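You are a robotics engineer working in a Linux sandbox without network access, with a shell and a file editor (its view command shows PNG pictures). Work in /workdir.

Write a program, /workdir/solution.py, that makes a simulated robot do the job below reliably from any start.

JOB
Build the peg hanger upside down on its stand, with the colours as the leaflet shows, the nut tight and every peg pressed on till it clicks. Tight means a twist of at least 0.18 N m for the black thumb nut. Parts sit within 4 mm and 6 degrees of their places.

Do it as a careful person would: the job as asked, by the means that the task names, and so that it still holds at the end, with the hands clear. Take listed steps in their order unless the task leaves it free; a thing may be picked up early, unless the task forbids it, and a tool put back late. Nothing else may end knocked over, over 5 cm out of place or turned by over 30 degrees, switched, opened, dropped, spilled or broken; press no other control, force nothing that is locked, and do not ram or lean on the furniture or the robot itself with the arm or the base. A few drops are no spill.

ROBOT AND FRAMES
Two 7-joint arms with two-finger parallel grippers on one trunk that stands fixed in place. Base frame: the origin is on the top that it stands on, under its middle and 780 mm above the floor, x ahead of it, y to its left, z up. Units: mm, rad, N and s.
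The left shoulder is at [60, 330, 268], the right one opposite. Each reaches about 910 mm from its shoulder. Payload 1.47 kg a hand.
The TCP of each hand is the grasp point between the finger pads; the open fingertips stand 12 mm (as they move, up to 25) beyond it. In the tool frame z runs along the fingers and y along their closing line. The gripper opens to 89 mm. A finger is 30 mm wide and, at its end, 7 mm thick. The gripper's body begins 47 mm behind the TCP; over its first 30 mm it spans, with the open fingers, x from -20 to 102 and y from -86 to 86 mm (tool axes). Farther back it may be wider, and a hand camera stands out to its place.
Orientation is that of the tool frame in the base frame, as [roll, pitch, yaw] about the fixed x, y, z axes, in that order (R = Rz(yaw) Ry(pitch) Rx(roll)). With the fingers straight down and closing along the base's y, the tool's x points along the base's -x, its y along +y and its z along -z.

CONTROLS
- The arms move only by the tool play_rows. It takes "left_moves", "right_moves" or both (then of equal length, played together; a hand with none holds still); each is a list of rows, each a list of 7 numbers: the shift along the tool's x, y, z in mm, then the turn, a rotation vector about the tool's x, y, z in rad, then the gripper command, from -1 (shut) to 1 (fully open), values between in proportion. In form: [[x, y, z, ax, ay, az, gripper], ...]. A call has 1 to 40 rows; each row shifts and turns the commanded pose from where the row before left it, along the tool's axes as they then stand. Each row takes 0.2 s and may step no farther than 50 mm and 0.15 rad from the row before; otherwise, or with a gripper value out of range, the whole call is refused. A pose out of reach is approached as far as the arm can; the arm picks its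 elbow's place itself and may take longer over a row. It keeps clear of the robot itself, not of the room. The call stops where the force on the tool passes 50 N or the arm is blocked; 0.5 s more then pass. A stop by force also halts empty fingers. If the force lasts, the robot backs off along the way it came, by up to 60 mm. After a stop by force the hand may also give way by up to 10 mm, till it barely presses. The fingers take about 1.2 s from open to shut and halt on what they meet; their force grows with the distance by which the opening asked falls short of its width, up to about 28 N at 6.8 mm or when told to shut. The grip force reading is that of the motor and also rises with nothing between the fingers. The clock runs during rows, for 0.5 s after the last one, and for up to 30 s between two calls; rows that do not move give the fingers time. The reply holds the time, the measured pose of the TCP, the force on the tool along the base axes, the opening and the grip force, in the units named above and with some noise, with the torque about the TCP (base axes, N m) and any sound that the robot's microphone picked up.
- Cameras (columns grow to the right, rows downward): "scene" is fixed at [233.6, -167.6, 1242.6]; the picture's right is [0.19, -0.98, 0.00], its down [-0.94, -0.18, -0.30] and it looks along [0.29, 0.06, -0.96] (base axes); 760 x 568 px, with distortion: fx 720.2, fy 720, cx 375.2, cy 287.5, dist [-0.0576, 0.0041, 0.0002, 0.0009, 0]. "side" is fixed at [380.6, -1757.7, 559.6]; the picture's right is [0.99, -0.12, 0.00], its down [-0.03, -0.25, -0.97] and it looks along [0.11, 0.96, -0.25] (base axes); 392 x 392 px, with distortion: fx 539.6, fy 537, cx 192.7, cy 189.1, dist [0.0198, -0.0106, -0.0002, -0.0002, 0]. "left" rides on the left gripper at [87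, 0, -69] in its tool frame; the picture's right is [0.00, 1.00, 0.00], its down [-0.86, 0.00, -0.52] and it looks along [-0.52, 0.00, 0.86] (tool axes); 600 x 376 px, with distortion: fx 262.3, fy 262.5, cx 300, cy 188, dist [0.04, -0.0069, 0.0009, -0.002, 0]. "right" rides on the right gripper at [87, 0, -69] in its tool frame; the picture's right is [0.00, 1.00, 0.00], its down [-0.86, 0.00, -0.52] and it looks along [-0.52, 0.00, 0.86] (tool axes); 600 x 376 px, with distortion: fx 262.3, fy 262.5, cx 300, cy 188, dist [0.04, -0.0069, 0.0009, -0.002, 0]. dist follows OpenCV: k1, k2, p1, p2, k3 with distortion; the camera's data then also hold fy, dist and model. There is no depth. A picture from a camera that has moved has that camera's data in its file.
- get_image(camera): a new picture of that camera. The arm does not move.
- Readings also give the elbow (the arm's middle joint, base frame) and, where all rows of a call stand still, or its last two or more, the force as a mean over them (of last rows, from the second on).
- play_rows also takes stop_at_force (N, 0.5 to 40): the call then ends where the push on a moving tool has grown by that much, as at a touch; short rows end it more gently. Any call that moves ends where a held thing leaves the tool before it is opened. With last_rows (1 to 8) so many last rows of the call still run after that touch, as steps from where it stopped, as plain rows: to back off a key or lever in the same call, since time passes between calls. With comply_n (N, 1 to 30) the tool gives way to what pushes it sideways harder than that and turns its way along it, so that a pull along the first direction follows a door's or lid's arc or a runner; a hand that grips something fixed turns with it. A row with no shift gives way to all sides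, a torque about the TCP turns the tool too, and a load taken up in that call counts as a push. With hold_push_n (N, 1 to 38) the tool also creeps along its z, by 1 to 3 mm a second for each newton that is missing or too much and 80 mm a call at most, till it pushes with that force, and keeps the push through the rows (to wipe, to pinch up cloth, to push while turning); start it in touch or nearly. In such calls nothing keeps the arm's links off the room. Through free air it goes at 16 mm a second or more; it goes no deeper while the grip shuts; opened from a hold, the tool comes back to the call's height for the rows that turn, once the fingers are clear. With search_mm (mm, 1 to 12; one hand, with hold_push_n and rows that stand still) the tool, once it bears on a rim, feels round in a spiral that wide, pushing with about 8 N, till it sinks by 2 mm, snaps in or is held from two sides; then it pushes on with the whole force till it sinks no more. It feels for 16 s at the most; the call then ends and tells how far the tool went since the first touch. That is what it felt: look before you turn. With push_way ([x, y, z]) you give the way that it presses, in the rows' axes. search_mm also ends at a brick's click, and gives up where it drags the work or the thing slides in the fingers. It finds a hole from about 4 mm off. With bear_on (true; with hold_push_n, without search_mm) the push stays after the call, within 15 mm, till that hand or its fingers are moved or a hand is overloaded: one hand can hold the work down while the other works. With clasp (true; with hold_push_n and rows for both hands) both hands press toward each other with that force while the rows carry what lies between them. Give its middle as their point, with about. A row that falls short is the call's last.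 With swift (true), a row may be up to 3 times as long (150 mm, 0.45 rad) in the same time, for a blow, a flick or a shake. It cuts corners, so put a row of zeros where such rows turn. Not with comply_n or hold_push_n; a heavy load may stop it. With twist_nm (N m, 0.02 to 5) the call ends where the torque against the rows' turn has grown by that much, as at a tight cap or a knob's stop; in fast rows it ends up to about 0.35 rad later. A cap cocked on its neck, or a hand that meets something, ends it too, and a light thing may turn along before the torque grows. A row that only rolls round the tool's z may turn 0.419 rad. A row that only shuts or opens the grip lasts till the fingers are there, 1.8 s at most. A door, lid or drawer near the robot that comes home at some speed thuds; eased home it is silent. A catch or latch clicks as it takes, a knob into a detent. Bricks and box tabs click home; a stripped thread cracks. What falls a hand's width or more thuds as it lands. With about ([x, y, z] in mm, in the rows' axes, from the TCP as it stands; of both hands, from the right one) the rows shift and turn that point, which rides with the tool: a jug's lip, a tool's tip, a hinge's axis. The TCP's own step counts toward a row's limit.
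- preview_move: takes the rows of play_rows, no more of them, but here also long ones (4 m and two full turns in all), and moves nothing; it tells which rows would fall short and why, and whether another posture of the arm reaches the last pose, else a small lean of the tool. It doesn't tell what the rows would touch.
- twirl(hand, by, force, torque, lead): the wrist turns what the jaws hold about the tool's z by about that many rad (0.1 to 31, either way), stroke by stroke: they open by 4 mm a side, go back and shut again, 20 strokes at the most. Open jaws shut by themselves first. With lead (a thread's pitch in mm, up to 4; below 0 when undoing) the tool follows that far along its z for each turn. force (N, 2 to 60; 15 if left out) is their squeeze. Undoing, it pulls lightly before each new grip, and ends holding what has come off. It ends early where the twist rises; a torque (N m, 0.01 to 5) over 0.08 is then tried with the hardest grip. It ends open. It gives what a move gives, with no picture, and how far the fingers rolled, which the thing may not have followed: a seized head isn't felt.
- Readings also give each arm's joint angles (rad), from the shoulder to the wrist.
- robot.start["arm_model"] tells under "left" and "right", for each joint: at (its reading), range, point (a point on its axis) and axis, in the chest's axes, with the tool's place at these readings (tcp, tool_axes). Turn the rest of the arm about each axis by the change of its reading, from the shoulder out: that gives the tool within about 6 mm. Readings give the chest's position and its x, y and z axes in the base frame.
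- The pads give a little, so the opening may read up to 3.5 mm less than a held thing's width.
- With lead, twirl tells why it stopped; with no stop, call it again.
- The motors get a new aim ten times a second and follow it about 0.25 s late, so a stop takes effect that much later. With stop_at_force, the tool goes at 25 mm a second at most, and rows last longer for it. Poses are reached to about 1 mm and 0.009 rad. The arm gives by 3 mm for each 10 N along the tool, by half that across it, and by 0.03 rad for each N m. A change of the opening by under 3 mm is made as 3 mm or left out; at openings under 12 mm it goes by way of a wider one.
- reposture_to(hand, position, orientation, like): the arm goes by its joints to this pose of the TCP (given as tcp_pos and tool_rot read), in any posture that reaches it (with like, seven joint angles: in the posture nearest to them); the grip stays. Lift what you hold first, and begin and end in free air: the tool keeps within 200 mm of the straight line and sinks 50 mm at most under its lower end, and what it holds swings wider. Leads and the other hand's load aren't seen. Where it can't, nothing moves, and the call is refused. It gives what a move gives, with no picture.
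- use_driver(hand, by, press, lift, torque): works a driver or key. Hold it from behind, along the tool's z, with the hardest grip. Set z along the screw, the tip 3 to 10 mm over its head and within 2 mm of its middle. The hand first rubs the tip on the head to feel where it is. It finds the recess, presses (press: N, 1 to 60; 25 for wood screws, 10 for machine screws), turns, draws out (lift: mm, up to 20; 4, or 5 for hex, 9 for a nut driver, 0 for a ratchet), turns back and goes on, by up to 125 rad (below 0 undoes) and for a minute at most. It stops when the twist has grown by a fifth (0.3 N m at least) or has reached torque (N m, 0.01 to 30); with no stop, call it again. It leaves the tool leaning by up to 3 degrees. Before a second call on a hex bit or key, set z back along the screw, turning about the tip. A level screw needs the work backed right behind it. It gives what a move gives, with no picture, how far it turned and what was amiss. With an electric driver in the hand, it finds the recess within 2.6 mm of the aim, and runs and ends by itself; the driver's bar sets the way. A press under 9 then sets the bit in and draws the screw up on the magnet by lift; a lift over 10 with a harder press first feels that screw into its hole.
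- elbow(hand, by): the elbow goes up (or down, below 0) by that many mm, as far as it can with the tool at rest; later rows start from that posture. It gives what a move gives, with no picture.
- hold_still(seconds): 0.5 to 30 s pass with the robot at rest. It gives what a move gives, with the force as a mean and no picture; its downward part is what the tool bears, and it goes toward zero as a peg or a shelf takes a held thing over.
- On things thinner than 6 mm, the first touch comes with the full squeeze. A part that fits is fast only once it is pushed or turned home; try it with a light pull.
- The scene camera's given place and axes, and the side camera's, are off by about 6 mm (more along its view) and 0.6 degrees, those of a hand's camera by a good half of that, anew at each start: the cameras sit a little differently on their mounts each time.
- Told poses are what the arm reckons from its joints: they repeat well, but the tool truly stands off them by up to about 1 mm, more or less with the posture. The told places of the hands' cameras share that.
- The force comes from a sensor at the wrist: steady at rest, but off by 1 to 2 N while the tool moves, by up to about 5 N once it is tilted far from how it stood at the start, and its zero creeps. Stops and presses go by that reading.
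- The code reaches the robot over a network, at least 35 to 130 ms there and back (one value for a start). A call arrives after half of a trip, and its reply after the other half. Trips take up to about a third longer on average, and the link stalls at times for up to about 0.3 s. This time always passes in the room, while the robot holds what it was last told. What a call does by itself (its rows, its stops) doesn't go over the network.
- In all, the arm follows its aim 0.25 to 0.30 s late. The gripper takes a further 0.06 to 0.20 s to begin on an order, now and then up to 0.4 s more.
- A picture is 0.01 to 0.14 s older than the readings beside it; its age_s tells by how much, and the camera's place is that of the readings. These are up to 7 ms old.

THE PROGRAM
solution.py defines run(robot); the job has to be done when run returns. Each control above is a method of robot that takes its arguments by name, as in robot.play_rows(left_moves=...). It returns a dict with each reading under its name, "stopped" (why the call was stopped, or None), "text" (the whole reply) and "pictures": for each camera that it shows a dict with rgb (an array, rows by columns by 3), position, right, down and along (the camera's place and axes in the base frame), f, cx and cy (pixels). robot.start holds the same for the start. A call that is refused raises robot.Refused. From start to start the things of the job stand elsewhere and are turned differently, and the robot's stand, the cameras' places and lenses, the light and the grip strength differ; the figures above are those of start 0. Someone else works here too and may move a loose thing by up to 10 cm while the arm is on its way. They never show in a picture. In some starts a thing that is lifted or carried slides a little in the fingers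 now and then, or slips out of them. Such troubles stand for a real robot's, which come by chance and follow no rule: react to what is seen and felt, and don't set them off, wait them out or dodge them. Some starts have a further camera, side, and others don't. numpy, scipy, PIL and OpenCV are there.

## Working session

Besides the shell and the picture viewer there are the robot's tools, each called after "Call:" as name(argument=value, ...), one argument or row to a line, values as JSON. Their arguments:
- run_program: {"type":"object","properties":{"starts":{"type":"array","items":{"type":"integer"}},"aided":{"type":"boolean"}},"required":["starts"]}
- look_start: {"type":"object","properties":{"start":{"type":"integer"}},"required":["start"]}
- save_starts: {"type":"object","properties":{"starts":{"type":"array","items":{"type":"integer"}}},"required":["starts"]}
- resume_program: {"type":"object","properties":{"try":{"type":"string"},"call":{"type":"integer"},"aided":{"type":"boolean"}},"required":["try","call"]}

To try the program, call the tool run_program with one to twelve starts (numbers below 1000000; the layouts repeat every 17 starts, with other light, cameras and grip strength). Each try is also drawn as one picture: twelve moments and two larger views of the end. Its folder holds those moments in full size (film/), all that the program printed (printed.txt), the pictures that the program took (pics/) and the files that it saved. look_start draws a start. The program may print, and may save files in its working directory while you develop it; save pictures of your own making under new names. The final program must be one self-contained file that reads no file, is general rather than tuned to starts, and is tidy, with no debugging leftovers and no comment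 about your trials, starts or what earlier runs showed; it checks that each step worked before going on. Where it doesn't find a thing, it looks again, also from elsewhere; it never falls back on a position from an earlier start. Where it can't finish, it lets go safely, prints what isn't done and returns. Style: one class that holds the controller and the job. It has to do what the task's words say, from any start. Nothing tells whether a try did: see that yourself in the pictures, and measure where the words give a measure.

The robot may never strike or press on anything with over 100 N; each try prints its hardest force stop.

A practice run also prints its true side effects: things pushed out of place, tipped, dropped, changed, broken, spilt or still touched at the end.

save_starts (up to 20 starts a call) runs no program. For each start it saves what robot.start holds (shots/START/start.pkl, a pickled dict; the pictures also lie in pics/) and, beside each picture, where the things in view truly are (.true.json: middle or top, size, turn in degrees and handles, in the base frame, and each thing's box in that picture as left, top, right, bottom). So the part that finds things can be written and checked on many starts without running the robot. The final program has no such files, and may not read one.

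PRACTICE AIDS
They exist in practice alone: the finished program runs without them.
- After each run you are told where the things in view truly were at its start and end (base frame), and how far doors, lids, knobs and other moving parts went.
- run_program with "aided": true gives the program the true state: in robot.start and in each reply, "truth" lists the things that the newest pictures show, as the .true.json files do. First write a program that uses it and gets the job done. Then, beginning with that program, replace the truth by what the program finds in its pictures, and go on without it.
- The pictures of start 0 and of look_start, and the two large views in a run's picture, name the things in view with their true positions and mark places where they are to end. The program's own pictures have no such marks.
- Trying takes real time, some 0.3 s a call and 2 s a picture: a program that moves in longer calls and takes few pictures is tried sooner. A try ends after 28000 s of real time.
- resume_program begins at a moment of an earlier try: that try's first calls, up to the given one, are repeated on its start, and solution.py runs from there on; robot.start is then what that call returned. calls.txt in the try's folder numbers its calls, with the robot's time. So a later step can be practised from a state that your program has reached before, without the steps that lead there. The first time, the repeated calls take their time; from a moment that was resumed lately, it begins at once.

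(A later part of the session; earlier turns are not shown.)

Call:
run_program(
  starts=[1000,1001,1002,1003,1004,1005,1006,1007,1008,1009,1010,1011],
)

```text
start 1000: the program ran to its end; ended at 1607 s after 704 calls; force stops 0; side effects: none; picture: runs/040_start1000/film.png
truly, at the start (base frame, mm): grey hanger arm middle [256.0, -149.0, 19.0], turned 45.0 degrees; grey hanger arm middle [381.0, -102.0, 19.0], turned -131.0 degrees; grey hanger arm middle [259.0, -322.0, 19.0], turned -66.0 degrees; grey hanger arm middle [419.0, -191.0, 19.0], turned -122.0 degrees; green clamp disc middle [287.0, -235.0, 13.0], turned -167.0 degrees; black thumb nut middle [490.0, -206.0, 16.0], turned 146.0 degrees; yellow swivel peg middle [689.0, 32.0, 39.0], turned 45.0 degrees; yellow swivel peg middle [732.0, 74.0, 39.0], turned 44.0 degrees; yellow swivel peg middle [774.0, 117.0, 39.0], turned 45.0 degrees; yellow swivel peg middle [640.0, 82.0, 39.0], turned 45.0 degrees; blue swivel peg middle [682.0, 124.0, 39.0], turned 45.0 degrees; blue swivel peg middle [725.0, 166.0, 39.0], turned 44.0 degrees; blue swivel peg middle [590.0, 132.0, 39.0], turned 45.0 degrees; blue swivel peg middle [633.0, 174.0, 39.0], turned 45.0 degrees; red swivel peg middle [676.0, 216.0, 39.0], turned 45.0 degrees; spray nozzle middle [404.0, 641.0, 199.0], turned to 90.0 degrees (shut 0.0, open 90.0)
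truly, at the end (base frame, mm): grey hanger arm middle [569.0, -38.0, 99.0], turned 0.0 degrees; grey hanger arm middle [409.0, -38.0, 99.0], turned -179.0 degrees; grey hanger arm middle [490.0, 42.0, 99.0], turned 89.0 degrees; grey hanger arm middle [489.0, -117.0, 99.0], turned -90.0 degrees; green clamp disc middle [490.0, -37.0, 105.0], turned 0.0 degrees; black thumb nut middle [490.0, -38.0, 115.0], turned 28.0 degrees; yellow swivel peg middle [414.0, -38.0, 131.0], turned 0.0 degrees; yellow swivel peg middle [489.0, -112.0, 131.0], turned -91.0 degrees; yellow swivel peg middle [564.0, -38.0, 131.0], turned 1.0 degrees; yellow swivel peg middle [490.0, 37.0, 131.0], turned 90.0 degrees; blue swivel peg middle [622.0, -37.0, 131.0], turned 91.0 degrees; blue swivel peg middle [489.0, -170.0, 131.0], turned 179.0 degrees; blue swivel peg middle [356.0, -39.0, 131.0], turned 0.0 degrees; blue swivel peg middle [491.0, 95.0, 131.0], turned 91.0 degrees; red swivel peg middle [490.0, -38.0, 154.0], turned 45.0 degrees; spray head middle [418.0, 593.0, 111.0], turned -73.0 degrees
truly, parts that move: spray nozzle turns from 0 (shut) to 90 (open) degrees: 90 at the start, 90 to 90 on the way, 90 at the end
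The blue part slipped out of the fingers.
The blue part slipped out of the fingers.
The peg hanger is built.
calls 654 pics 128 time 1606.9 cpu 73

start 1001: the program ran to its end; ended at 1365 s after 605 calls; force stops 0; side effects: none; picture: runs/040_start1001/film.png
truly, at the start (base frame, mm): grey hanger arm middle [256.0, -149.0, 19.0], turned 45.0 degrees; grey hanger arm middle [280.0, -227.0, 19.0], turned -132.0 degrees; grey hanger arm middle [417.0, -101.0, 19.0], turned 160.0 degrees; grey hanger arm middle [320.0, -281.0, 19.0], turned -133.0 degrees; green clamp disc middle [592.0, -176.0, 13.0], turned 88.0 degrees; black thumb nut middle [497.0, -244.0, 16.0], turned 62.0 degrees; yellow swivel peg middle [689.0, 32.0, 39.0], turned 45.0 degrees; yellow swivel peg middle [732.0, 74.0, 39.0], turned 45.0 degrees; yellow swivel peg middle [774.0, 117.0, 39.0], turned 45.0 degrees; yellow swivel peg middle [640.0, 82.0, 39.0], turned 45.0 degrees; blue swivel peg middle [682.0, 124.0, 39.0], turned 45.0 degrees; blue swivel peg middle [725.0, 166.0, 39.0], turned 44.0 degrees; blue swivel peg middle [590.0, 132.0, 39.0], turned 45.0 degrees; blue swivel peg middle [633.0, 174.0, 39.0], turned 45.0 degrees; red swivel peg middle [676.0, 216.0, 39.0], turned 45.0 degrees; spray nozzle middle [404.0, 641.0, 199.0], turned to 90.0 degrees (shut 0.0, open 90.0)
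truly, at the end (base frame, mm): grey hanger arm middle [570.0, -38.0, 99.0], turned 0.0 degrees; grey hanger arm middle [491.0, -118.0, 99.0], turned -90.0 degrees; grey hanger arm middle [489.0, 42.0, 99.0], turned 90.0 degrees; grey hanger arm middle [409.0, -37.0, 99.0], turned 179.0 degrees; green clamp disc middle [490.0, -37.0, 105.0], turned -92.0 degrees; black thumb nut middle [490.0, -38.0, 115.0], turned -156.0 degrees; yellow swivel peg middle [415.0, -37.0, 131.0], turned -1.0 degrees; yellow swivel peg middle [491.0, -113.0, 131.0], turned -91.0 degrees; yellow swivel peg middle [565.0, -38.0, 131.0], turned 0.0 degrees; yellow swivel peg middle [490.0, 37.0, 131.0], turned 92.0 degrees; blue swivel peg middle [357.0, -36.0, 131.0], turned 179.0 degrees; blue swivel peg middle [623.0, -37.0, 131.0], turned 1.0 degrees; blue swivel peg middle [490.0, -171.0, 131.0], turned 89.0 degrees; blue swivel peg middle [489.0, 95.0, 131.0], turned 91.0 degrees; red swivel peg middle [490.0, -38.0, 154.0], turned 46.0 degrees; folded brown cloth middle [741.0, 638.0, 119.0], its own corners [[757.0, 464.0, 117.0], [760.0, 471.0, 119.0], [757.0, 474.0, 121.0], [750.0, 476.0, 122.0]], 27% lying open
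truly, parts that move: spray nozzle turns from 0 (shut) to 90 (open) degrees: 90 at the start, 90 to 90 on the way, 90 at the end
The peg hanger is built.
calls 570 pics 107 time 1365.4 cpu 46

start 1002: the program ran to its end; ended at 1386 s after 602 calls; force stops 0; side effects: none; picture: runs/040_start1002/film.png
truly, at the start (base frame, mm): grey hanger arm middle [431.0, -208.0, 19.0], turned -125.0 degrees; grey hanger arm middle [340.0, -147.0, 19.0], turned -127.0 degrees; grey hanger arm middle [326.0, -220.0, 19.0], turned 45.0 degrees; grey hanger arm middle [334.0, -360.0, 19.0], turned -47.0 degrees; green clamp disc middle [543.0, -133.0, 13.0], turned -172.0 degrees; black thumb nut middle [519.0, -217.0, 16.0], turned -31.0 degrees; yellow swivel peg middle [689.0, 32.0, 39.0], turned 45.0 degrees; yellow swivel peg middle [732.0, 74.0, 39.0], turned 44.0 degrees; yellow swivel peg middle [774.0, 117.0, 39.0], turned 45.0 degrees; yellow swivel peg middle [640.0, 82.0, 39.0], turned 45.0 degrees; blue swivel peg middle [682.0, 124.0, 39.0], turned 45.0 degrees; blue swivel peg middle [725.0, 166.0, 39.0], turned 44.0 degrees; blue swivel peg middle [591.0, 132.0, 39.0], turned 45.0 degrees; blue swivel peg middle [633.0, 174.0, 39.0], turned 45.0 degrees; red swivel peg middle [676.0, 216.0, 39.0], turned 45.0 degrees; leaflet middle [333.0, 101.0, 138.0], turned 47.0 degrees
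truly, at the end (base frame, mm): grey hanger arm middle [491.0, 43.0, 99.0], turned 89.0 degrees; grey hanger arm middle [411.0, -36.0, 99.0], turned 180.0 degrees; grey hanger arm middle [570.0, -38.0, 99.0], turned -1.0 degrees; grey hanger arm middle [490.0, -117.0, 99.0], turned -91.0 degrees; green clamp disc middle [490.0, -37.0, 105.0], turned -125.0 degrees; black thumb nut middle [490.0, -37.0, 115.0], turned 1.0 degrees; yellow swivel peg middle [416.0, -36.0, 131.0], turned -6.0 degrees; yellow swivel peg middle [490.0, -112.0, 131.0], turned -91.0 degrees; yellow swivel peg middle [565.0, -38.0, 131.0], turned -1.0 degrees; yellow swivel peg middle [491.0, 38.0, 131.0], turned 89.0 degrees; blue swivel peg middle [489.0, -170.0, 131.0], turned -91.0 degrees; blue swivel peg middle [623.0, -38.0, 131.0], turned 0.0 degrees; blue swivel peg middle [358.0, -35.0, 131.0], turned 179.0 degrees; blue swivel peg middle [492.0, 96.0, 131.0], turned 90.0 degrees; red swivel peg middle [490.0, -37.0, 154.0], turned 44.0 degrees; spray head middle [418.0, 593.0, 111.0], turned -73.0 degrees
The peg hanger is built.
calls 567 pics 108 time 1385.8 cpu 49

start 1003: the program ran to its end; ended at 1387 s after 632 calls; force stops 0; side effects: none; picture: runs/040_start1003/film.png
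truly, at the start (base frame, mm): grey hanger arm middle [337.0, -100.0, 19.0], turned 40.0 degrees; grey hanger arm middle [316.0, -219.0, 19.0], turned 25.0 degrees; grey hanger arm middle [331.0, -277.0, 19.0], turned 45.0 degrees; grey hanger arm middle [519.0, -176.0, 19.0], turned 55.0 degrees; green clamp disc middle [450.0, -135.0, 13.0], turned -34.0 degrees; black thumb nut middle [319.0, -397.0, 13.0], turned -111.0 degrees; yellow swivel peg middle [689.0, 32.0, 39.0], turned 45.0 degrees; yellow swivel peg middle [732.0, 74.0, 39.0], turned 44.0 degrees; yellow swivel peg middle [774.0, 117.0, 39.0], turned 44.0 degrees; yellow swivel peg middle [640.0, 82.0, 39.0], turned 45.0 degrees; blue swivel peg middle [682.0, 124.0, 39.0], turned 45.0 degrees; blue swivel peg middle [725.0, 166.0, 39.0], turned 44.0 degrees; blue swivel peg middle [590.0, 132.0, 39.0], turned 45.0 degrees; blue swivel peg middle [633.0, 174.0, 39.0], turned 45.0 degrees; red swivel peg middle [676.0, 216.0, 39.0], turned 45.0 degrees; spray nozzle middle [404.0, 641.0, 199.0], turned to 90.0 degrees (shut 0.0, open 90.0)
truly, at the end (base frame, mm): grey hanger arm middle [571.0, -38.0, 99.0], turned -1.0 degrees; grey hanger arm middle [490.0, -118.0, 99.0], turned -91.0 degrees; grey hanger arm middle [491.0, 42.0, 99.0], turned 90.0 degrees; grey hanger arm middle [411.0, -36.0, 99.0], turned 180.0 degrees; green clamp disc middle [490.0, -37.0, 105.0], turned 104.0 degrees; black thumb nut middle [490.0, -37.0, 115.0], turned 92.0 degrees; yellow swivel peg middle [416.0, -36.0, 131.0], turned -1.0 degrees; yellow swivel peg middle [490.0, -113.0, 131.0], turned -90.0 degrees; yellow swivel peg middle [566.0, -38.0, 131.0], turned 0.0 degrees; yellow swivel peg middle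 [491.0, 37.0, 131.0], turned 89.0 degrees; blue swivel peg middle [491.0, 95.0, 131.0], turned 87.0 degrees; blue swivel peg middle [624.0, -39.0, 131.0], turned 0.0 degrees; blue swivel peg middle [489.0, -171.0, 131.0], turned 89.0 degrees; blue swivel peg middle [358.0, -36.0, 131.0], turned 179.0 degrees; red swivel peg middle [490.0, -37.0, 154.0], turned 44.0 degrees; spray head middle [418.0, 593.0, 111.0], turned -73.0 degrees
truly, parts that move: spray nozzle turns from 0 (shut) to 90 (open) degrees: 90 at the start, 90 to 90 on the way, 90 at the end
The peg hanger is built.
calls 593 pics 112 time 1386.8 cpu 72

start 1004: the program ran to its end; ended at 1352 s after 583 calls; force stops 0; side effects: none; picture: runs/040_start1004/film.png
truly, at the start (base frame, mm): grey hanger arm middle [529.0, -149.0, 19.0], turned -80.0 degrees; grey hanger arm middle [267.0, -314.0, 19.0], turned -45.0 degrees; grey hanger arm middle [339.0, -127.0, 19.0], turned 52.0 degrees; grey hanger arm middle [361.0, -255.0, 19.0], turned 45.0 degrees; green clamp disc middle [372.0, -328.0, 13.0], turned 96.0 degrees; black thumb nut middle [472.0, -292.0, 16.0], turned 24.0 degrees; yellow swivel peg middle [689.0, 32.0, 39.0], turned 45.0 degrees; yellow swivel peg middle [732.0, 74.0, 39.0], turned 44.0 degrees; yellow swivel peg middle [774.0, 116.0, 39.0], turned 44.0 degrees; yellow swivel peg middle [640.0, 82.0, 39.0], turned 45.0 degrees; blue swivel peg middle [683.0, 124.0, 39.0], turned 45.0 degrees; blue swivel peg middle [725.0, 166.0, 39.0], turned 44.0 degrees; blue swivel peg middle [590.0, 132.0, 39.0], turned 45.0 degrees; blue swivel peg middle [633.0, 174.0, 39.0], turned 45.0 degrees; red swivel peg middle [676.0, 216.0, 39.0], turned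 44.0 degrees; spray nozzle middle [404.0, 641.0, 199.0], turned to 90.0 degrees (shut 0.0, open 90.0)
truly, at the end (base frame, mm): grey hanger arm middle [570.0, -38.0, 99.0], turned -1.0 degrees; grey hanger arm middle [492.0, 43.0, 99.0], turned 89.0 degrees; grey hanger arm middle [490.0, -117.0, 99.0], turned -91.0 degrees; grey hanger arm middle [411.0, -36.0, 99.0], turned -180.0 degrees; green clamp disc middle [490.0, -37.0, 105.0], turned 141.0 degrees; black thumb nut middle [491.0, -37.0, 115.0], turned 49.0 degrees; yellow swivel peg middle [416.0, -36.0, 131.0], turned -1.0 degrees; yellow swivel peg middle [490.0, -112.0, 131.0], turned -91.0 degrees; yellow swivel peg middle [565.0, -38.0, 131.0], turned -2.0 degrees; yellow swivel peg middle [491.0, 38.0, 131.0], turned 89.0 degrees; blue swivel peg middle [358.0, -36.0, 131.0], turned 179.0 degrees; blue swivel peg middle [623.0, -39.0, 131.0], turned 0.0 degrees; blue swivel peg middle [489.0, -170.0, 131.0], turned 89.0 degrees; blue swivel peg middle [493.0, 96.0, 131.0], turned 89.0 degrees; red swivel peg middle [491.0, -37.0, 154.0], turned 45.0 degrees; spray head middle [418.0, 593.0, 111.0], turned -73.0 degrees
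truly, parts that move: spray nozzle turns from 0 (shut) to 90 (open) degrees: 90 at the start, 90 to 90 on the way, 90 at the end
The peg hanger is built.
calls 550 pics 106 time 1352.4 cpu 50

start 1005: the program ran to its end; ended at 1318 s after 590 calls; force stops 0; side effects: none; picture: runs/040_start1005/film.png
truly, at the start (base frame, mm): grey hanger arm middle [256.0, -149.0, 19.0], turned 45.0 degrees; grey hanger arm middle [311.0, -148.0, 19.0], turned 45.0 degrees; grey hanger arm middle [351.0, -248.0, 19.0], turned -179.0 degrees; grey hanger arm middle [490.0, -224.0, 19.0], turned 147.0 degrees; green clamp disc middle [302.0, -343.0, 13.0], turned -135.0 degrees; black thumb nut middle [385.0, -393.0, 16.0], turned 149.0 degrees; yellow swivel peg middle [689.0, 32.0, 39.0], turned 45.0 degrees; yellow swivel peg middle [732.0, 74.0, 39.0], turned 45.0 degrees; yellow swivel peg middle [774.0, 116.0, 39.0], turned 45.0 degrees; yellow swivel peg middle [640.0, 82.0, 39.0], turned 45.0 degrees; blue swivel peg middle [682.0, 124.0, 39.0], turned 45.0 degrees; blue swivel peg middle [725.0, 166.0, 39.0], turned 44.0 degrees; blue swivel peg middle [590.0, 132.0, 39.0], turned 45.0 degrees; blue swivel peg middle [633.0, 174.0, 39.0], turned 45.0 degrees; red swivel peg middle [676.0, 216.0, 39.0], turned 45.0 degrees; leaflet middle [334.0, 100.0, 138.0], turned 48.0 degrees
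truly, at the end (base frame, mm): grey hanger arm middle [491.0, -118.0, 99.0], turned -90.0 degrees; grey hanger arm middle [570.0, -39.0, 99.0], turned -1.0 degrees; grey hanger arm middle [409.0, -37.0, 99.0], turned 179.0 degrees; grey hanger arm middle [490.0, 43.0, 99.0], turned 90.0 degrees; green clamp disc middle [490.0, -38.0, 105.0], turned 63.0 degrees; black thumb nut middle [490.0, -38.0, 115.0], turned -173.0 degrees; yellow swivel peg middle [414.0, -37.0, 131.0], turned -2.0 degrees; yellow swivel peg middle [491.0, -113.0, 131.0], turned -89.0 degrees; yellow swivel peg middle [565.0, -38.0, 131.0], turned 0.0 degrees; yellow swivel peg middle [490.0, 37.0, 131.0], turned 90.0 degrees; blue swivel peg middle [491.0, -171.0, 131.0], turned -90.0 degrees; blue swivel peg middle [623.0, -39.0, 131.0], turned 0.0 degrees; blue swivel peg middle [490.0, 95.0, 131.0], turned 91.0 degrees; blue swivel peg middle [356.0, -37.0, 131.0], turned 179.0 degrees; red swivel peg middle [490.0, -38.0, 154.0], turned 44.0 degrees; spray head middle [418.0, 593.0, 111.0], turned -73.0 degrees
The peg hanger is built.
calls 557 pics 106 time 1318.2 cpu 48

start 1006: the program ran to its end; ended at 1286 s after 586 calls; force stops 0; side effects: none; picture: runs/040_start1006/film.png
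truly, at the start (base frame, mm): grey hanger arm middle [256.0, -149.0, 19.0], turned 45.0 degrees; grey hanger arm middle [290.0, -196.0, 19.0], turned -149.0 degrees; grey hanger arm middle [414.0, -355.0, 19.0], turned -141.0 degrees; grey hanger arm middle [468.0, -114.0, 19.0], turned 149.0 degrees; green clamp disc middle [237.0, -328.0, 10.0], turned -96.0 degrees; black thumb nut middle [292.0, -272.0, 16.0], turned 140.0 degrees; yellow swivel peg middle [689.0, 32.0, 39.0], turned 45.0 degrees; yellow swivel peg middle [732.0, 74.0, 39.0], turned 45.0 degrees; yellow swivel peg middle [774.0, 117.0, 39.0], turned 45.0 degrees; yellow swivel peg middle [640.0, 82.0, 39.0], turned 45.0 degrees; blue swivel peg middle [682.0, 124.0, 39.0], turned 45.0 degrees; blue swivel peg middle [725.0, 166.0, 39.0], turned 43.0 degrees; blue swivel peg middle [590.0, 132.0, 39.0], turned 45.0 degrees; blue swivel peg middle [633.0, 174.0, 39.0], turned 45.0 degrees; red swivel peg middle [676.0, 216.0, 39.0], turned 45.0 degrees; leaflet middle [334.0, 101.0, 138.0], turned 48.0 degrees
truly, at the end (base frame, mm): grey hanger arm middle [571.0, -37.0, 99.0], turned 0.0 degrees; grey hanger arm middle [492.0, -116.0, 99.0], turned -90.0 degrees; grey hanger arm middle [491.0, 43.0, 99.0], turned 90.0 degrees; grey hanger arm middle [411.0, -38.0, 99.0], turned -179.0 degrees; green clamp disc middle [491.0, -37.0, 105.0], turned -166.0 degrees; black thumb nut middle [491.0, -37.0, 115.0], turned -94.0 degrees; yellow swivel peg middle [416.0, -38.0, 131.0], turned 0.0 degrees; yellow swivel peg middle [492.0, -111.0, 131.0], turned -90.0 degrees; yellow swivel peg middle [566.0, -37.0, 131.0], turned 0.0 degrees; yellow swivel peg middle [491.0, 38.0, 131.0], turned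 90.0 degrees; blue swivel peg middle [492.0, -169.0, 131.0], turned -90.0 degrees; blue swivel peg middle [624.0, -37.0, 131.0], turned 1.0 degrees; blue swivel peg middle [358.0, -38.0, 131.0], turned -180.0 degrees; blue swivel peg middle [491.0, 96.0, 131.0], turned 91.0 degrees; red swivel peg middle [491.0, -37.0, 154.0], turned 46.0 degrees; spray head middle [418.0, 593.0, 111.0], turned -73.0 degrees
The peg hanger is built.
calls 553 pics 105 time 1285.7 cpu 53

start 1007: the program ran to its end; ended at 1409 s after 622 calls; force stops 0; side effects: none; picture: runs/040_start1007/film.png
truly, at the start (base frame, mm): grey hanger arm middle [256.0, -149.0, 19.0], turned 45.0 degrees; grey hanger arm middle [315.0, -254.0, 19.0], turned -7.0 degrees; grey hanger arm middle [553.0, -187.0, 19.0], turned -160.0 degrees; grey hanger arm middle [447.0, -113.0, 19.0], turned -70.0 degrees; green clamp disc middle [367.0, -359.0, 13.0], turned -60.0 degrees; black thumb nut middle [481.0, -251.0, 16.0], turned 151.0 degrees; yellow swivel peg middle [689.0, 32.0, 39.0], turned 45.0 degrees; yellow swivel peg middle [732.0, 74.0, 39.0], turned 44.0 degrees; yellow swivel peg middle [774.0, 117.0, 39.0], turned 45.0 degrees; yellow swivel peg middle [640.0, 82.0, 39.0], turned 45.0 degrees; blue swivel peg middle [682.0, 124.0, 39.0], turned 45.0 degrees; blue swivel peg middle [725.0, 166.0, 39.0], turned 44.0 degrees; blue swivel peg middle [590.0, 132.0, 39.0], turned 45.0 degrees; blue swivel peg middle [633.0, 174.0, 39.0], turned 45.0 degrees; red swivel peg middle [676.0, 216.0, 39.0], turned 45.0 degrees; leaflet middle [334.0, 101.0, 138.0], turned 48.0 degrees
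truly, at the end (base frame, mm): grey hanger arm middle [572.0, -38.0, 99.0], turned -1.0 degrees; grey hanger arm middle [490.0, -117.0, 99.0], turned -90.0 degrees; grey hanger arm middle [492.0, 44.0, 99.0], turned 90.0 degrees; grey hanger arm middle [412.0, -37.0, 99.0], turned -180.0 degrees; green clamp disc middle [491.0, -38.0, 105.0], turned 20.0 degrees; black thumb nut middle [491.0, -37.0, 115.0], turned 180.0 degrees; yellow swivel peg middle [417.0, -37.0, 131.0], turned 0.0 degrees; yellow swivel peg middle [491.0, -112.0, 131.0], turned -93.0 degrees; yellow swivel peg middle [567.0, -38.0, 131.0], turned 0.0 degrees; yellow swivel peg middle [492.0, 39.0, 131.0], turned 88.0 degrees; blue swivel peg middle [491.0, 97.0, 131.0], turned 91.0 degrees; blue swivel peg middle [625.0, -39.0, 131.0], turned 0.0 degrees; blue swivel peg middle [359.0, -37.0, 131.0], turned 179.0 degrees; blue swivel peg middle [490.0, -170.0, 131.0], turned -91.0 degrees; red swivel peg middle [491.0, -37.0, 154.0], turned 42.0 degrees; spray head middle [418.0, 593.0, 111.0], turned -73.0 degrees
The peg hanger is built.
calls 586 pics 111 time 1408.5 cpu 55

start 1008: the program ran to its end; ended at 1270 s after 556 calls; force stops 0; side effects: none; picture: runs/040_start1008/film.png
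truly, at the start (base frame, mm): grey hanger arm middle [256.0, -149.0, 19.0], turned 45.0 degrees; grey hanger arm middle [555.0, -156.0, 19.0], turned 19.0 degrees; grey hanger arm middle [262.0, -240.0, 19.0], turned -127.0 degrees; grey hanger arm middle [379.0, -215.0, 19.0], turned -158.0 degrees; green clamp disc middle [380.0, -392.0, 13.0], turned -82.0 degrees; black thumb nut middle [344.0, -115.0, 16.0], turned 28.0 degrees; yellow swivel peg middle [689.0, 32.0, 39.0], turned 45.0 degrees; yellow swivel peg middle [732.0, 74.0, 39.0], turned 44.0 degrees; yellow swivel peg middle [774.0, 117.0, 39.0], turned 45.0 degrees; yellow swivel peg middle [640.0, 82.0, 39.0], turned 45.0 degrees; blue swivel peg middle [682.0, 124.0, 39.0], turned 45.0 degrees; blue swivel peg middle [725.0, 166.0, 39.0], turned 44.0 degrees; blue swivel peg middle [590.0, 132.0, 39.0], turned 45.0 degrees; blue swivel peg middle [633.0, 174.0, 39.0], turned 45.0 degrees; red swivel peg middle [676.0, 216.0, 39.0], turned 45.0 degrees; leaflet middle [334.0, 100.0, 138.0], turned 47.0 degrees
truly, at the end (base frame, mm): grey hanger arm middle [570.0, -40.0, 99.0], turned -1.0 degrees; grey hanger arm middle [490.0, -119.0, 99.0], turned -90.0 degrees; grey hanger arm middle [409.0, -38.0, 99.0], turned 179.0 degrees; grey hanger arm middle [490.0, 41.0, 99.0], turned 89.0 degrees; green clamp disc middle [490.0, -39.0, 105.0], turned 144.0 degrees; black thumb nut middle [490.0, -39.0, 115.0], turned 67.0 degrees; yellow swivel peg middle [414.0, -38.0, 131.0], turned -4.0 degrees; yellow swivel peg middle [490.0, -114.0, 131.0], turned -90.0 degrees; yellow swivel peg middle [565.0, -40.0, 131.0], turned 1.0 degrees; yellow swivel peg middle [490.0, 36.0, 131.0], turned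 90.0 degrees; blue swivel peg middle [491.0, 94.0, 131.0], turned 90.0 degrees; blue swivel peg middle [623.0, -40.0, 131.0], turned 0.0 degrees; blue swivel peg middle [356.0, -37.0, 131.0], turned 179.0 degrees; blue swivel peg middle [490.0, -172.0, 131.0], turned 89.0 degrees; red swivel peg middle [490.0, -39.0, 154.0], turned 45.0 degrees; spray head middle [418.0, 593.0, 111.0], turned -73.0 degrees
The peg hanger is built.
calls 524 pics 102 time 1269.7 cpu 41

start 1009: the program ran to its end; ended at 1459 s after 624 calls; force stops 0; side effects: none; picture: runs/040_start1009/film.png
truly, at the start (base frame, mm): grey hanger arm middle [256.0, -293.0, 19.0], turned 36.0 degrees; grey hanger arm middle [376.0, -312.0, 19.0], turned 42.0 degrees; grey hanger arm middle [501.0, -236.0, 19.0], turned 168.0 degrees; grey hanger arm middle [396.0, -211.0, 19.0], turned -137.0 degrees; green clamp disc middle [390.0, -394.0, 13.0], turned -33.0 degrees; black thumb nut middle [416.0, -53.0, 16.0], turned 170.0 degrees; yellow swivel peg middle [689.0, 32.0, 39.0], turned 45.0 degrees; yellow swivel peg middle [732.0, 74.0, 39.0], turned 44.0 degrees; yellow swivel peg middle [774.0, 116.0, 39.0], turned 45.0 degrees; yellow swivel peg middle [640.0, 82.0, 39.0], turned 45.0 degrees; blue swivel peg middle [682.0, 124.0, 39.0], turned 45.0 degrees; blue swivel peg middle [725.0, 166.0, 39.0], turned 44.0 degrees; blue swivel peg middle [590.0, 132.0, 39.0], turned 45.0 degrees; blue swivel peg middle [633.0, 174.0, 39.0], turned 45.0 degrees; red swivel peg middle [676.0, 216.0, 39.0], turned 45.0 degrees; leaflet middle [335.0, 97.0, 138.0], turned 45.0 degrees
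truly, at the end (base frame, mm): grey hanger arm middle [569.0, -39.0, 99.0], turned 0.0 degrees; grey hanger arm middle [491.0, -119.0, 99.0], turned -90.0 degrees; grey hanger arm middle [491.0, 42.0, 99.0], turned 90.0 degrees; grey hanger arm middle [410.0, -38.0, 99.0], turned 179.0 degrees; green clamp disc middle [490.0, -39.0, 105.0], turned 158.0 degrees; black thumb nut middle [490.0, -39.0, 115.0], turned -154.0 degrees; yellow swivel peg middle [415.0, -38.0, 131.0], turned 0.0 degrees; yellow swivel peg middle [491.0, -114.0, 131.0], turned -90.0 degrees; yellow swivel peg middle [564.0, -39.0, 131.0], turned 0.0 degrees; yellow swivel peg middle [491.0, 37.0, 131.0], turned 89.0 degrees; blue swivel peg middle [491.0, 95.0, 131.0], turned 89.0 degrees; blue swivel peg middle [622.0, -38.0, 131.0], turned 1.0 degrees; blue swivel peg middle [491.0, -172.0, 131.0], turned 91.0 degrees; blue swivel peg middle [357.0, -37.0, 131.0], turned 178.0 degrees; red swivel peg middle [490.0, -39.0, 154.0], turned 45.0 degrees; spray head middle [418.0, 593.0, 111.0], turned -73.0 degrees
The peg hanger is built.
calls 587 pics 112 time 1459.3 cpu 56

start 1010: the program ran to its end; ended at 1319 s after 585 calls; force stops 0; side effects: none; picture: runs/040_start1010/film.png
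truly, at the start (base frame, mm): grey hanger arm middle [256.0, -149.0, 19.0], turned 45.0 degrees; grey hanger arm middle [266.0, -348.0, 17.0], turned 147.0 degrees; grey hanger arm middle [435.0, -147.0, 19.0], turned -68.0 degrees; grey hanger arm middle [441.0, -286.0, 19.0], turned -59.0 degrees; green clamp disc middle [286.0, -243.0, 13.0], turned 93.0 degrees; black thumb nut middle [362.0, -198.0, 16.0], turned 145.0 degrees; yellow swivel peg middle [689.0, 32.0, 39.0], turned 45.0 degrees; yellow swivel peg middle [732.0, 74.0, 39.0], turned 45.0 degrees; yellow swivel peg middle [774.0, 117.0, 39.0], turned 45.0 degrees; yellow swivel peg middle [640.0, 82.0, 39.0], turned 45.0 degrees; blue swivel peg middle [682.0, 124.0, 39.0], turned 45.0 degrees; blue swivel peg middle [725.0, 166.0, 39.0], turned 44.0 degrees; blue swivel peg middle [590.0, 132.0, 39.0], turned 45.0 degrees; blue swivel peg middle [633.0, 174.0, 39.0], turned 45.0 degrees; red swivel peg middle [676.0, 216.0, 39.0], turned 45.0 degrees; leaflet middle [334.0, 101.0, 138.0], turned 48.0 degrees
truly, at the end (base frame, mm): grey hanger arm middle [570.0, -39.0, 99.0], turned -1.0 degrees; grey hanger arm middle [490.0, -118.0, 99.0], turned -90.0 degrees; grey hanger arm middle [410.0, -38.0, 99.0], turned 180.0 degrees; grey hanger arm middle [491.0, 42.0, 99.0], turned 89.0 degrees; green clamp disc middle [490.0, -38.0, 105.0], turned 154.0 degrees; black thumb nut middle [490.0, -38.0, 115.0], turned -15.0 degrees; yellow swivel peg middle [415.0, -38.0, 131.0], turned -1.0 degrees; yellow swivel peg middle [490.0, -113.0, 131.0], turned -91.0 degrees; yellow swivel peg middle [565.0, -39.0, 131.0], turned 0.0 degrees; yellow swivel peg middle [491.0, 37.0, 131.0], turned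 90.0 degrees; blue swivel peg middle [491.0, 95.0, 131.0], turned 90.0 degrees; blue swivel peg middle [623.0, -40.0, 131.0], turned 0.0 degrees; blue swivel peg middle [490.0, -171.0, 131.0], turned 89.0 degrees; blue swivel peg middle [357.0, -37.0, 131.0], turned 180.0 degrees; red swivel peg middle [490.0, -38.0, 154.0], turned 45.0 degrees; purple spray bottle middle [419.0, 590.0, 81.0], turned -73.0 degrees
The peg hanger is built.
calls 552 pics 105 time 1318.6 cpu 54

start 1011: the program ran to its end; ended at 911 s after 381 calls; force stops 0; side effects: none; picture: runs/040_start1011/film.png
truly, at the start (base frame, mm): grey hanger arm middle [242.0, -230.0, 19.0], turned -146.0 degrees; grey hanger arm middle [331.0, -377.0, 19.0], turned 123.0 degrees; grey hanger arm middle [411.0, -144.0, 19.0], turned -26.0 degrees; grey hanger arm middle [362.0, -255.0, 19.0], turned 45.0 degrees; green clamp disc middle [433.0, -328.0, 13.0], turned -90.0 degrees; black thumb nut middle [490.0, -210.0, 16.0], turned -79.0 degrees; yellow swivel peg middle [689.0, 32.0, 39.0], turned 45.0 degrees; yellow swivel peg middle [732.0, 74.0, 39.0], turned 45.0 degrees; yellow swivel peg middle [774.0, 117.0, 39.0], turned 45.0 degrees; yellow swivel peg middle [640.0, 82.0, 39.0], turned 45.0 degrees; blue swivel peg middle [682.0, 124.0, 39.0], turned 45.0 degrees; blue swivel peg middle [725.0, 166.0, 39.0], turned 44.0 degrees; blue swivel peg middle [590.0, 132.0, 39.0], turned 45.0 degrees; blue swivel peg middle [633.0, 174.0, 39.0], turned 45.0 degrees; red swivel peg middle [676.0, 216.0, 39.0], turned 45.0 degrees; leaflet middle [334.0, 100.0, 138.0], turned 48.0 degrees
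truly, at the end (base frame, mm): grey hanger arm middle [487.0, -118.0, 99.0], turned -92.0 degrees; grey hanger arm middle [410.0, -34.0, 99.0], turned 178.0 degrees; grey hanger arm middle [492.0, 42.0, 99.0], turned 88.0 degrees; grey hanger arm middle [570.0, -40.0, 99.0], turned -1.0 degrees; green clamp disc middle [490.0, -38.0, 105.0], turned 119.0 degrees; black thumb nut middle [490.0, -38.0, 115.0], turned -47.0 degrees; yellow swivel peg middle [689.0, 32.0, 39.0], turned 45.0 degrees; yellow swivel peg middle [732.0, 74.0, 39.0], turned 45.0 degrees; yellow swivel peg middle [774.0, 117.0, 39.0], turned 45.0 degrees; yellow swivel peg middle [640.0, 82.0, 39.0], turned 45.0 degrees; blue swivel peg middle [682.0, 124.0, 39.0], turned 45.0 degrees; blue swivel peg middle [725.0, 166.0, 39.0], turned 44.0 degrees; blue swivel peg middle [590.0, 132.0, 39.0], turned 45.0 degrees; blue swivel peg middle [633.0, 174.0, 39.0], turned 45.0 degrees; red swivel peg middle [676.0, 216.0, 39.0], turned 45.0 degrees; spray head middle [418.0, 593.0, 111.0], turned -73.0 degrees
Stopped: the red part could not be picked up.
Not done: 1 x red not mounted, 4 x yellow not mounted, 4 x blue not mounted, arms not lined up.
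calls 333 pics 91 time 910.6 cpu 90
```

```bash
cd /workdir/dev; grep -n "mount red" ../runs/040_start1011/trace.txt; awk '/> mount red/{f=1} f' ../runs/040_start1011/trace.txt | cut -c1-260 | head -120
```

```text
424:> mount red call 238
> mount red call 238
 > fetch red [8] call 238
  > pick redP(439.4 -352.3 7.1 y-6.5 t90.0)s0.91 [8] call 238
   = plan redP(439.4 -352.3 7.1 y-6.5 t90.0)s0.91 -> None  pic 55 0.3s
   = plan redP(439.4 -352.3 7.1 y-6.5 t90.0)s0.91 -> grasp(c227 o74 P(-20.5 1.9 30.0 y124.0 t90.0))  pic 55 0.2s
     #239 play_ t676 r [393.2, -350.1, 150.2] F [0.4, 0.1, -0.4] w 73.6 j -0.5 -0.8 0.8 3.0 0.1 0.4 0.9 
     #240 elbow t677 r [393.1, -349.8, 150.4] F [0.0, -0.1, -0.3] w 73.6 j -0.1 -0.6 0.3 2.9 -0.7 0.5 1.5 right hand out of reach, approached as far as the arm can: row 1
     #241 play_ t681 r [394.5, -349.2, 81.5] F [0.6, -0.3, -0.3] w 73.6 j -0.5 -0.3 0.6 2.9 -1.2 0.3 2.0 
   = travel T(393.7 -349.9 81.4 y-44.0 p34 r0) -> True  pic 55 0.0s
   = examine red -> redP(397.8 -395.4 29.0 y136.1 t97.9)s0.66  pic 56 0.1s
   = examine red -> redP(436.8 -356.1 9.0 y-46.7 t91.0)s0.68  pic 56 0.2s
  < pick -> False  pic 56 0.9s
  > pick redP(436.8 -356.1 9.0 y-46.7 t91.0)s0.91 [8] call 242
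   = plan redP(436.8 -356.1 9.0 y-46.7 t91.0)s0.91 -> None  pic 56 0.2s
   = plan redP(436.8 -356.1 9.0 y-46.7 t91.0)s0.91 -> grasp(c223 o74 P(4.3 21.1 30.0 y25.5 t90.0))  pic 56 0.2s
     #243 play_ t683 r [390.3, -351.6, 150.0] F [0.6, 0.4, -0.6] w 73.6 j -0.1 -0.6 0.3 3.0 -0.7 0.5 1.5 
     #244 play_ t687 r [389.9, -352.6, 84.3] F [0.8, 0.0, -0.4] w 73.6 j -0.6 -0.4 0.6 2.9 -1.1 0.2 1.9 
   = travel T(389.9 -352.1 83.9 y-46.8 p34 r1) -> True  pic 56 0.0s
   = examine red -> redP(400.5 -401.1 23.1 y-45.1 t88.0)s0.77  pic 57 0.1s
   = examine red -> None  pic 57 0.4s
  < pick -> False  pic 57 0.9s
  > pick redP(400.5 -401.1 23.1 y-45.1 t88.0)s0.91 [8] call 245
   = plan redP(400.5 -401.1 23.1 y-45.1 t88.0)s0.91 -> grasp(c84 o28 T(0.0 -23.5 48.7 y-90.0 p-42 r0))  pic 57 0.0s
     #246 play_ t692 r [464.1, -331.7, 150.1] F [0.6, 0.1, -0.4] w 28.3 j -0.3 0.5 0.6 1.8 -0.6 1.7 3.0 
     #247 play_ t694 r [463.3, -329.5, 93.5] F [0.1, 0.1, -0.5] w 28.3 j -0.3 0.6 0.6 1.8 -0.7 1.6 3.0 
   = travel T(463.6 -330.4 93.3 y-137.1 p46 r5) -> True  pic 57 0.0s
   = examine red -> redP(400.9 -398.5 22.8 y-28.9 t85.1)s0.74  pic 58 0.1s
   = examine red -> redP(441.9 -359.5 5.6 y-45.0 t90.0)s0.75  pic 58 0.2s
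  < pick -> False  pic 58 0.5s
  > pick redP(441.9 -359.5 5.6 y-45.0 t90.0)s0.91 [8] call 248
   = plan redP(441.9 -359.5 5.6 y-45.0 t90.0)s0.91 -> None  pic 58 0.2s
   = plan redP(441.9 -359.5 5.6 y-45.0 t90.0)s0.91 -> grasp(c233 o74 P(-2.7 21.4 30.0 y-30.0 t90.0))  pic 58 0.2s
     #249 play_ t700 r [441.5, -401.4, 150.3] F [0.6, 0.5, -0.4] w 74.4 j -0.5 0.2 0.2 2.0 0.2 1.4 0.4 
     #250 play_ t704 r [441.6, -401.7, 83.0] F [0.3, 0.4, -0.2] w 74.4 j -0.6 0.3 0.3 2.1 0.2 1.2 0.4 
   = travel T(441.7 -401.8 83.2 y-45.0 p-30 r0) -> True  pic 58 0.0s
   = examine red -> None  pic 59 0.0s
   = find red -> None  pic 59 0.5s
  < pick -> False  pic 59 1.0s
  > hunt red T(441.6 -401.7 83.0 y-44.9 p-30 r0) call 251
     #252 play_ t710 r [387.1, -407.0, 183.6] F [0.5, 0.2, -0.5] w 88.8 j -0.3 -0.3 -0.1 2.5 0.3 1.1 -2.1 
   = travel T(386.2 -406.6 183.9 y86.8 p20 r-0) -> True  pic 59 0.0s
   = find red -> None redP(398.2 -400.7 8.7 y118.8 t86.7)s0.81  pic 60 2.0s
     #254 play_ t714 r [366.9, -503.8, 183.2] F [0.6, -0.1, -0.5] w 88.8 j -0.4 -0.3 -0.3 2.4 0.3 1.1 -2.1 
   = travel T(367.2 -502.9 183.9 y70.1 p20 r-0) -> True  pic 60 0.0s
   = find red -> None redP(398.8 -402.7 5.4 y136.0 t90.0)s0.65  pic 61 1.5s
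  < hunt -> None  pic 61 3.6s
  > pick redP(398.8 -402.7 5.4 y136.0 t90.0)s0.65 [8] call 255
   = plan redP(398.8 -402.7 5.4 y136.0 t90.0)s0.65 -> None  pic 61 0.2s
   = plan redP(398.8 -402.7 5.4 y136.0 t90.0)s0.65 -> grasp(c227 o74 P(1.2 21.5 30.0 y34.0 t90.0))  pic 61 0.2s
     #256 play_ t720 r [445.6, -405.2, 149.4] F [0.5, 0.1, -0.6] w 74.0 j -0.2 0.3 -0.1 1.9 0.3 1.5 -2.8 
     #257 play_ t724 r [444.0, -405.7, 81.2] F [0.5, 0.2, -0.3] w 74.0 j -0.2 0.4 -0.1 2.0 0.3 1.3 -2.9 
   = travel T(444.9 -405.5 80.7 y136.0 p34 r0) -> True  pic 61 0.0s
   = examine red -> None  pic 62 0.0s
   = find red -> None redP(274.1 -446.3 6.8 y-131.7 t90.6)s0.68  pic 62 0.7s
     #259 play_ t728 r [213.8, -533.4, 185.0] F [0.4, 0.0, -0.7] w 88.8 j -0.8 -0.7 -0.4 2.7 0.1 1.2 -2.0 
     #260 elbow t729 r [213.8, -533.9, 185.2] F [0.4, 0.2, -0.3] w 88.8 j -1.0 -0.6 -0.2 2.7 0.2 1.2 -2.1 right hand out of reach, approached as far as the arm can: row 1
   = travel T(214.4 -534.7 183.9 y50.1 p20 r-0) -> True  pic 62 0.0s
   = find red -> None  pic 63 1.1s
  < pick -> False  pic 63 2.4s
  > hunt red T(213.8 -533.9 185.2 y49.9 p20 r-0) call 261
     #262 play_ t732 r [326.9, -452.3, 184.4] F [0.5, 0.4, -0.3] w 88.8 j -0.7 -0.5 -0.0 2.6 0.3 1.2 -2.2 
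   = travel T(327.1 -453.7 183.9 y76.5 p20 r-0) -> True  pic 63 0.0s
   = find red -> None redP(382.4 -416.0 10.4 y133.7 t90.4)s0.69  pic 64 1.9s
     #264 play_ t736 r [346.4, -517.1, 184.0] F [0.5, 0.3, -0.2] w 88.8 j -0.7 -0.3 -0.1 2.5 0.3 1.1 -2.1 
   = travel T(346.7 -516.7 183.9 y66.7 p20 r-0) -> True  pic 64 0.0s
   = find red -> None  pic 65 1.4s
     #266 play_ t739 r [326.9, -453.9, 184.5] F [0.9, 0.1, -0.4] w 88.8 j -0.7 -0.5 0.0 2.6 0.3 1.2 -2.2 
   = travel T(327.1 -453.7 183.9 y76.5 p20 r-0) -> True  pic 65 0.0s
   = find red -> None redP(397.0 -403.4 7.1 y131.6 t90.0)s0.78  pic 66 2.4s
  < hunt -> None  pic 66 5.8s
  > pick redP(397.0 -403.4 7.1 y131.6 t90.0)s0.78 [8] call 267
   = plan redP(397.0 -403.4 7.1 y131.6 t90.0)s0.78 -> None  pic 66 0.2s
   = plan redP(397.0 -403.4 7.1 y131.6 t90.0)s0.78 -> grasp(c227 o74 P(-20.5 -1.9 30.0 y-124.0 t90.0))  pic 66 0.2s
     #268 play_ t750 r [392.3, -357.3, 149.5] F [0.6, 0.0, -0.1] w 74.0 j 0.4 -0.6 -0.3 2.9 -1.1 0.7 1.7 
     #269 play_ t754 r [393.5, -358.7, 81.8] F [0.7, -0.2, -0.2] w 74.0 j 0.3 -0.3 -0.3 2.9 -1.5 0.5 2.1 
   = travel T(392.8 -357.9 81.4 y-43.6 p34 r0) -> True  pic 66 0.0s
   = examine red -> redP(399.3 -403.2 6.5 y137.1 t90.8)s0.86  pic 67 0.1s
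   = examine red -> redP(439.4 -359.6 5.4 y-43.7 t90.0)s0.67  pic 67 0.3s
  < pick -> False  pic 67 1.0s
  > pick redP(439.4 -359.6 5.4 y-43.7 t90.0)s0.78 [8] call 270
   = plan redP(439.4 -359.6 5.4 y-43.7 t90.0)s0.78 -> None  pic 67 0.3s
   = plan redP(439.4 -359.6 5.4 y-43.7 t90.0)s0.78 -> grasp(c227 o74 P(1.2 21.5 30.0 y34.0 t90.0))  pic 67 0.2s
     #271 play_ t756 r [393.7, -357.9, 150.2] F [0.4, 0.2, -0.1] w 74.0 j 0.4 -0.6 -0.3 2.9 -1.1 0.7 1.7 
     #272 play_ t760 r [392.8, -357.1, 81.5] F [0.6, 0.0, -0.2] w 74.0 j 0.3 -0.3 -0.3 2.9 -1.5 0.5 2.1 
   = travel T(393.2 -357.0 80.8 y-43.7 p34 r0) -> True  pic 67 0.0s
   = examine red -> None  pic 68 0.0s
   = find red -> None  pic 68 0.8s
  < pick -> False  pic 68 1.3s
  > hunt red T(392.8 -357.1 81.5 y-43.6 p34 r-0) call 273
     #274 play_ t767 r [383.3, -408.4, 183.6] F [0.4, 0.1, -0.1] w 88.8 j 1.0 -1.2 -1.2 2.5 -0.7 1.4 -1.2 
     #275 elbow t769 r [382.9, -408.0, 183.7] F [0.7, 0.2, 0.0] w 88.8 j 0.1 -0.4 -0.5 2.5 0.2 1.1 -2.0 right hand out of reach, approached as far as the arm can: row 1
   = travel T(383.6 -408.8 183.9 y86.4 p20 r-0) -> True  pic 68 0.0s
   = find red -> None redP(398.3 -401.0 7.0 y126.8 t90.0)s0.76  pic 69 2.0s
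     #277 play_ t773 r [366.7, -503.3, 183.9] F [0.3, 0.6, -0.5] w 88.8 j -0.1 -0.3 -0.6 2.5 0.2 1.1 -2.0 
   = travel T(367.2 -503.2 183.9 y70.1 p20 r-0) -> True  pic 69 0.0s
   = find red -> None  pic 70 1.2s
     #279 play_ t776 r [326.5, -453.4, 183.7] F [0.6, 0.0, -0.2] w 88.8 j -0.1 -0.5 -0.5 2.6 0.1 1.1 -1.9 
     #280 elbow t777 r [327.1, -453.6, 183.9] F [0.8, 0.4, -0.3] w 88.8 j -0.3 -0.5 -0.4 2.6 0.2 1.1 -2.0 right hand out of reach, approached as far as the arm can: row 1
   = travel T(327.1 -453.7 183.9 y76.5 p20 r-0) -> True  pic 70 0.0s
   = find red -> None redP(397.8 -401.7 7.1 y147.5 t90.0)s0.71  pic 71 2.4s
  < hunt -> None  pic 71 5.8s
  > pick redP(397.8 -401.7 7.1 y147.5 t90.0)s0.71 [8] call 281
   = plan redP(397.8 -401.7 7.1 y147.5 t90.0)s0.71 -> None  pic 71 0.3s
   = plan redP(397.8 -401.7 7.1 y147.5 t90.0)s0.71 -> grasp(c233 o74 P(-20.4 -3.3 30.0 y60.0 t90.0))  pic 71 0.2s
     #282 play_ t784 r [397.1, -359.4, 149.8] F [0.7, -0.3, -0.5] w 74.0 j -0.2 -0.6 0.3 2.9 -0.6 0.5 -1.8 
     #283 play_ t787 r [398.5, -360.6, 84.1] F [0.7, 0.2, 0.1] w 74.0 j -0.6 -0.3 0.5 2.9 -1.0 0.2 -1.4 
   = travel T(398.0 -359.8 83.7 y135.5 p-30 r0) -> True  pic 71 0.0s
   = examine red -> None  pic 72 0.0s
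   = find red -> None  pic 72 0.6s
  < pick -> False  pic 72 1.1s
  > hunt red T(398.5 -360.6 84.1 y135.5 p-30 r0) call 284
     #285 play_ t792 r [385.7, -408.8, 185.3] F [0.5, 0.3, -0.3] w 88.8 j -0.1 -0.3 -0.3 2.5 0.3 1.1 -2.1 
   = travel T(384.9 -407.7 183.9 y86.6 p20 r-0) -> True  pic 72 0.0s
   = find red -> None  pic 73 1.9s
     #287 play_ t795 r [327.4, -454.4, 184.4] F [0.5, 0.3, -0.4] w 88.8 j -0.3 -0.5 -0.3 2.6 0.2 1.1 -2.0 
   = travel T(327.1 -453.7 183.9 y76.5 p20 r-0) -> True  pic 73 0.0s
   = find red -> None  pic 74 2.2s
     #289 play_ t800 r [477.4, -327.7, 184.6] F [0.5, 0.2, -0.5] w 88.8 j -0.0 -0.1 -0.1 2.2 0.4 1.1 -2.1 
   = travel T(476.7 -327.6 183.9 y98.3 p20 r-0) -> True  pic 74 0.0s
   = find red -> None redP(555.9 -243.5 5.6 y135.2 t90.0)s0.72  pic 75 2.5s
```

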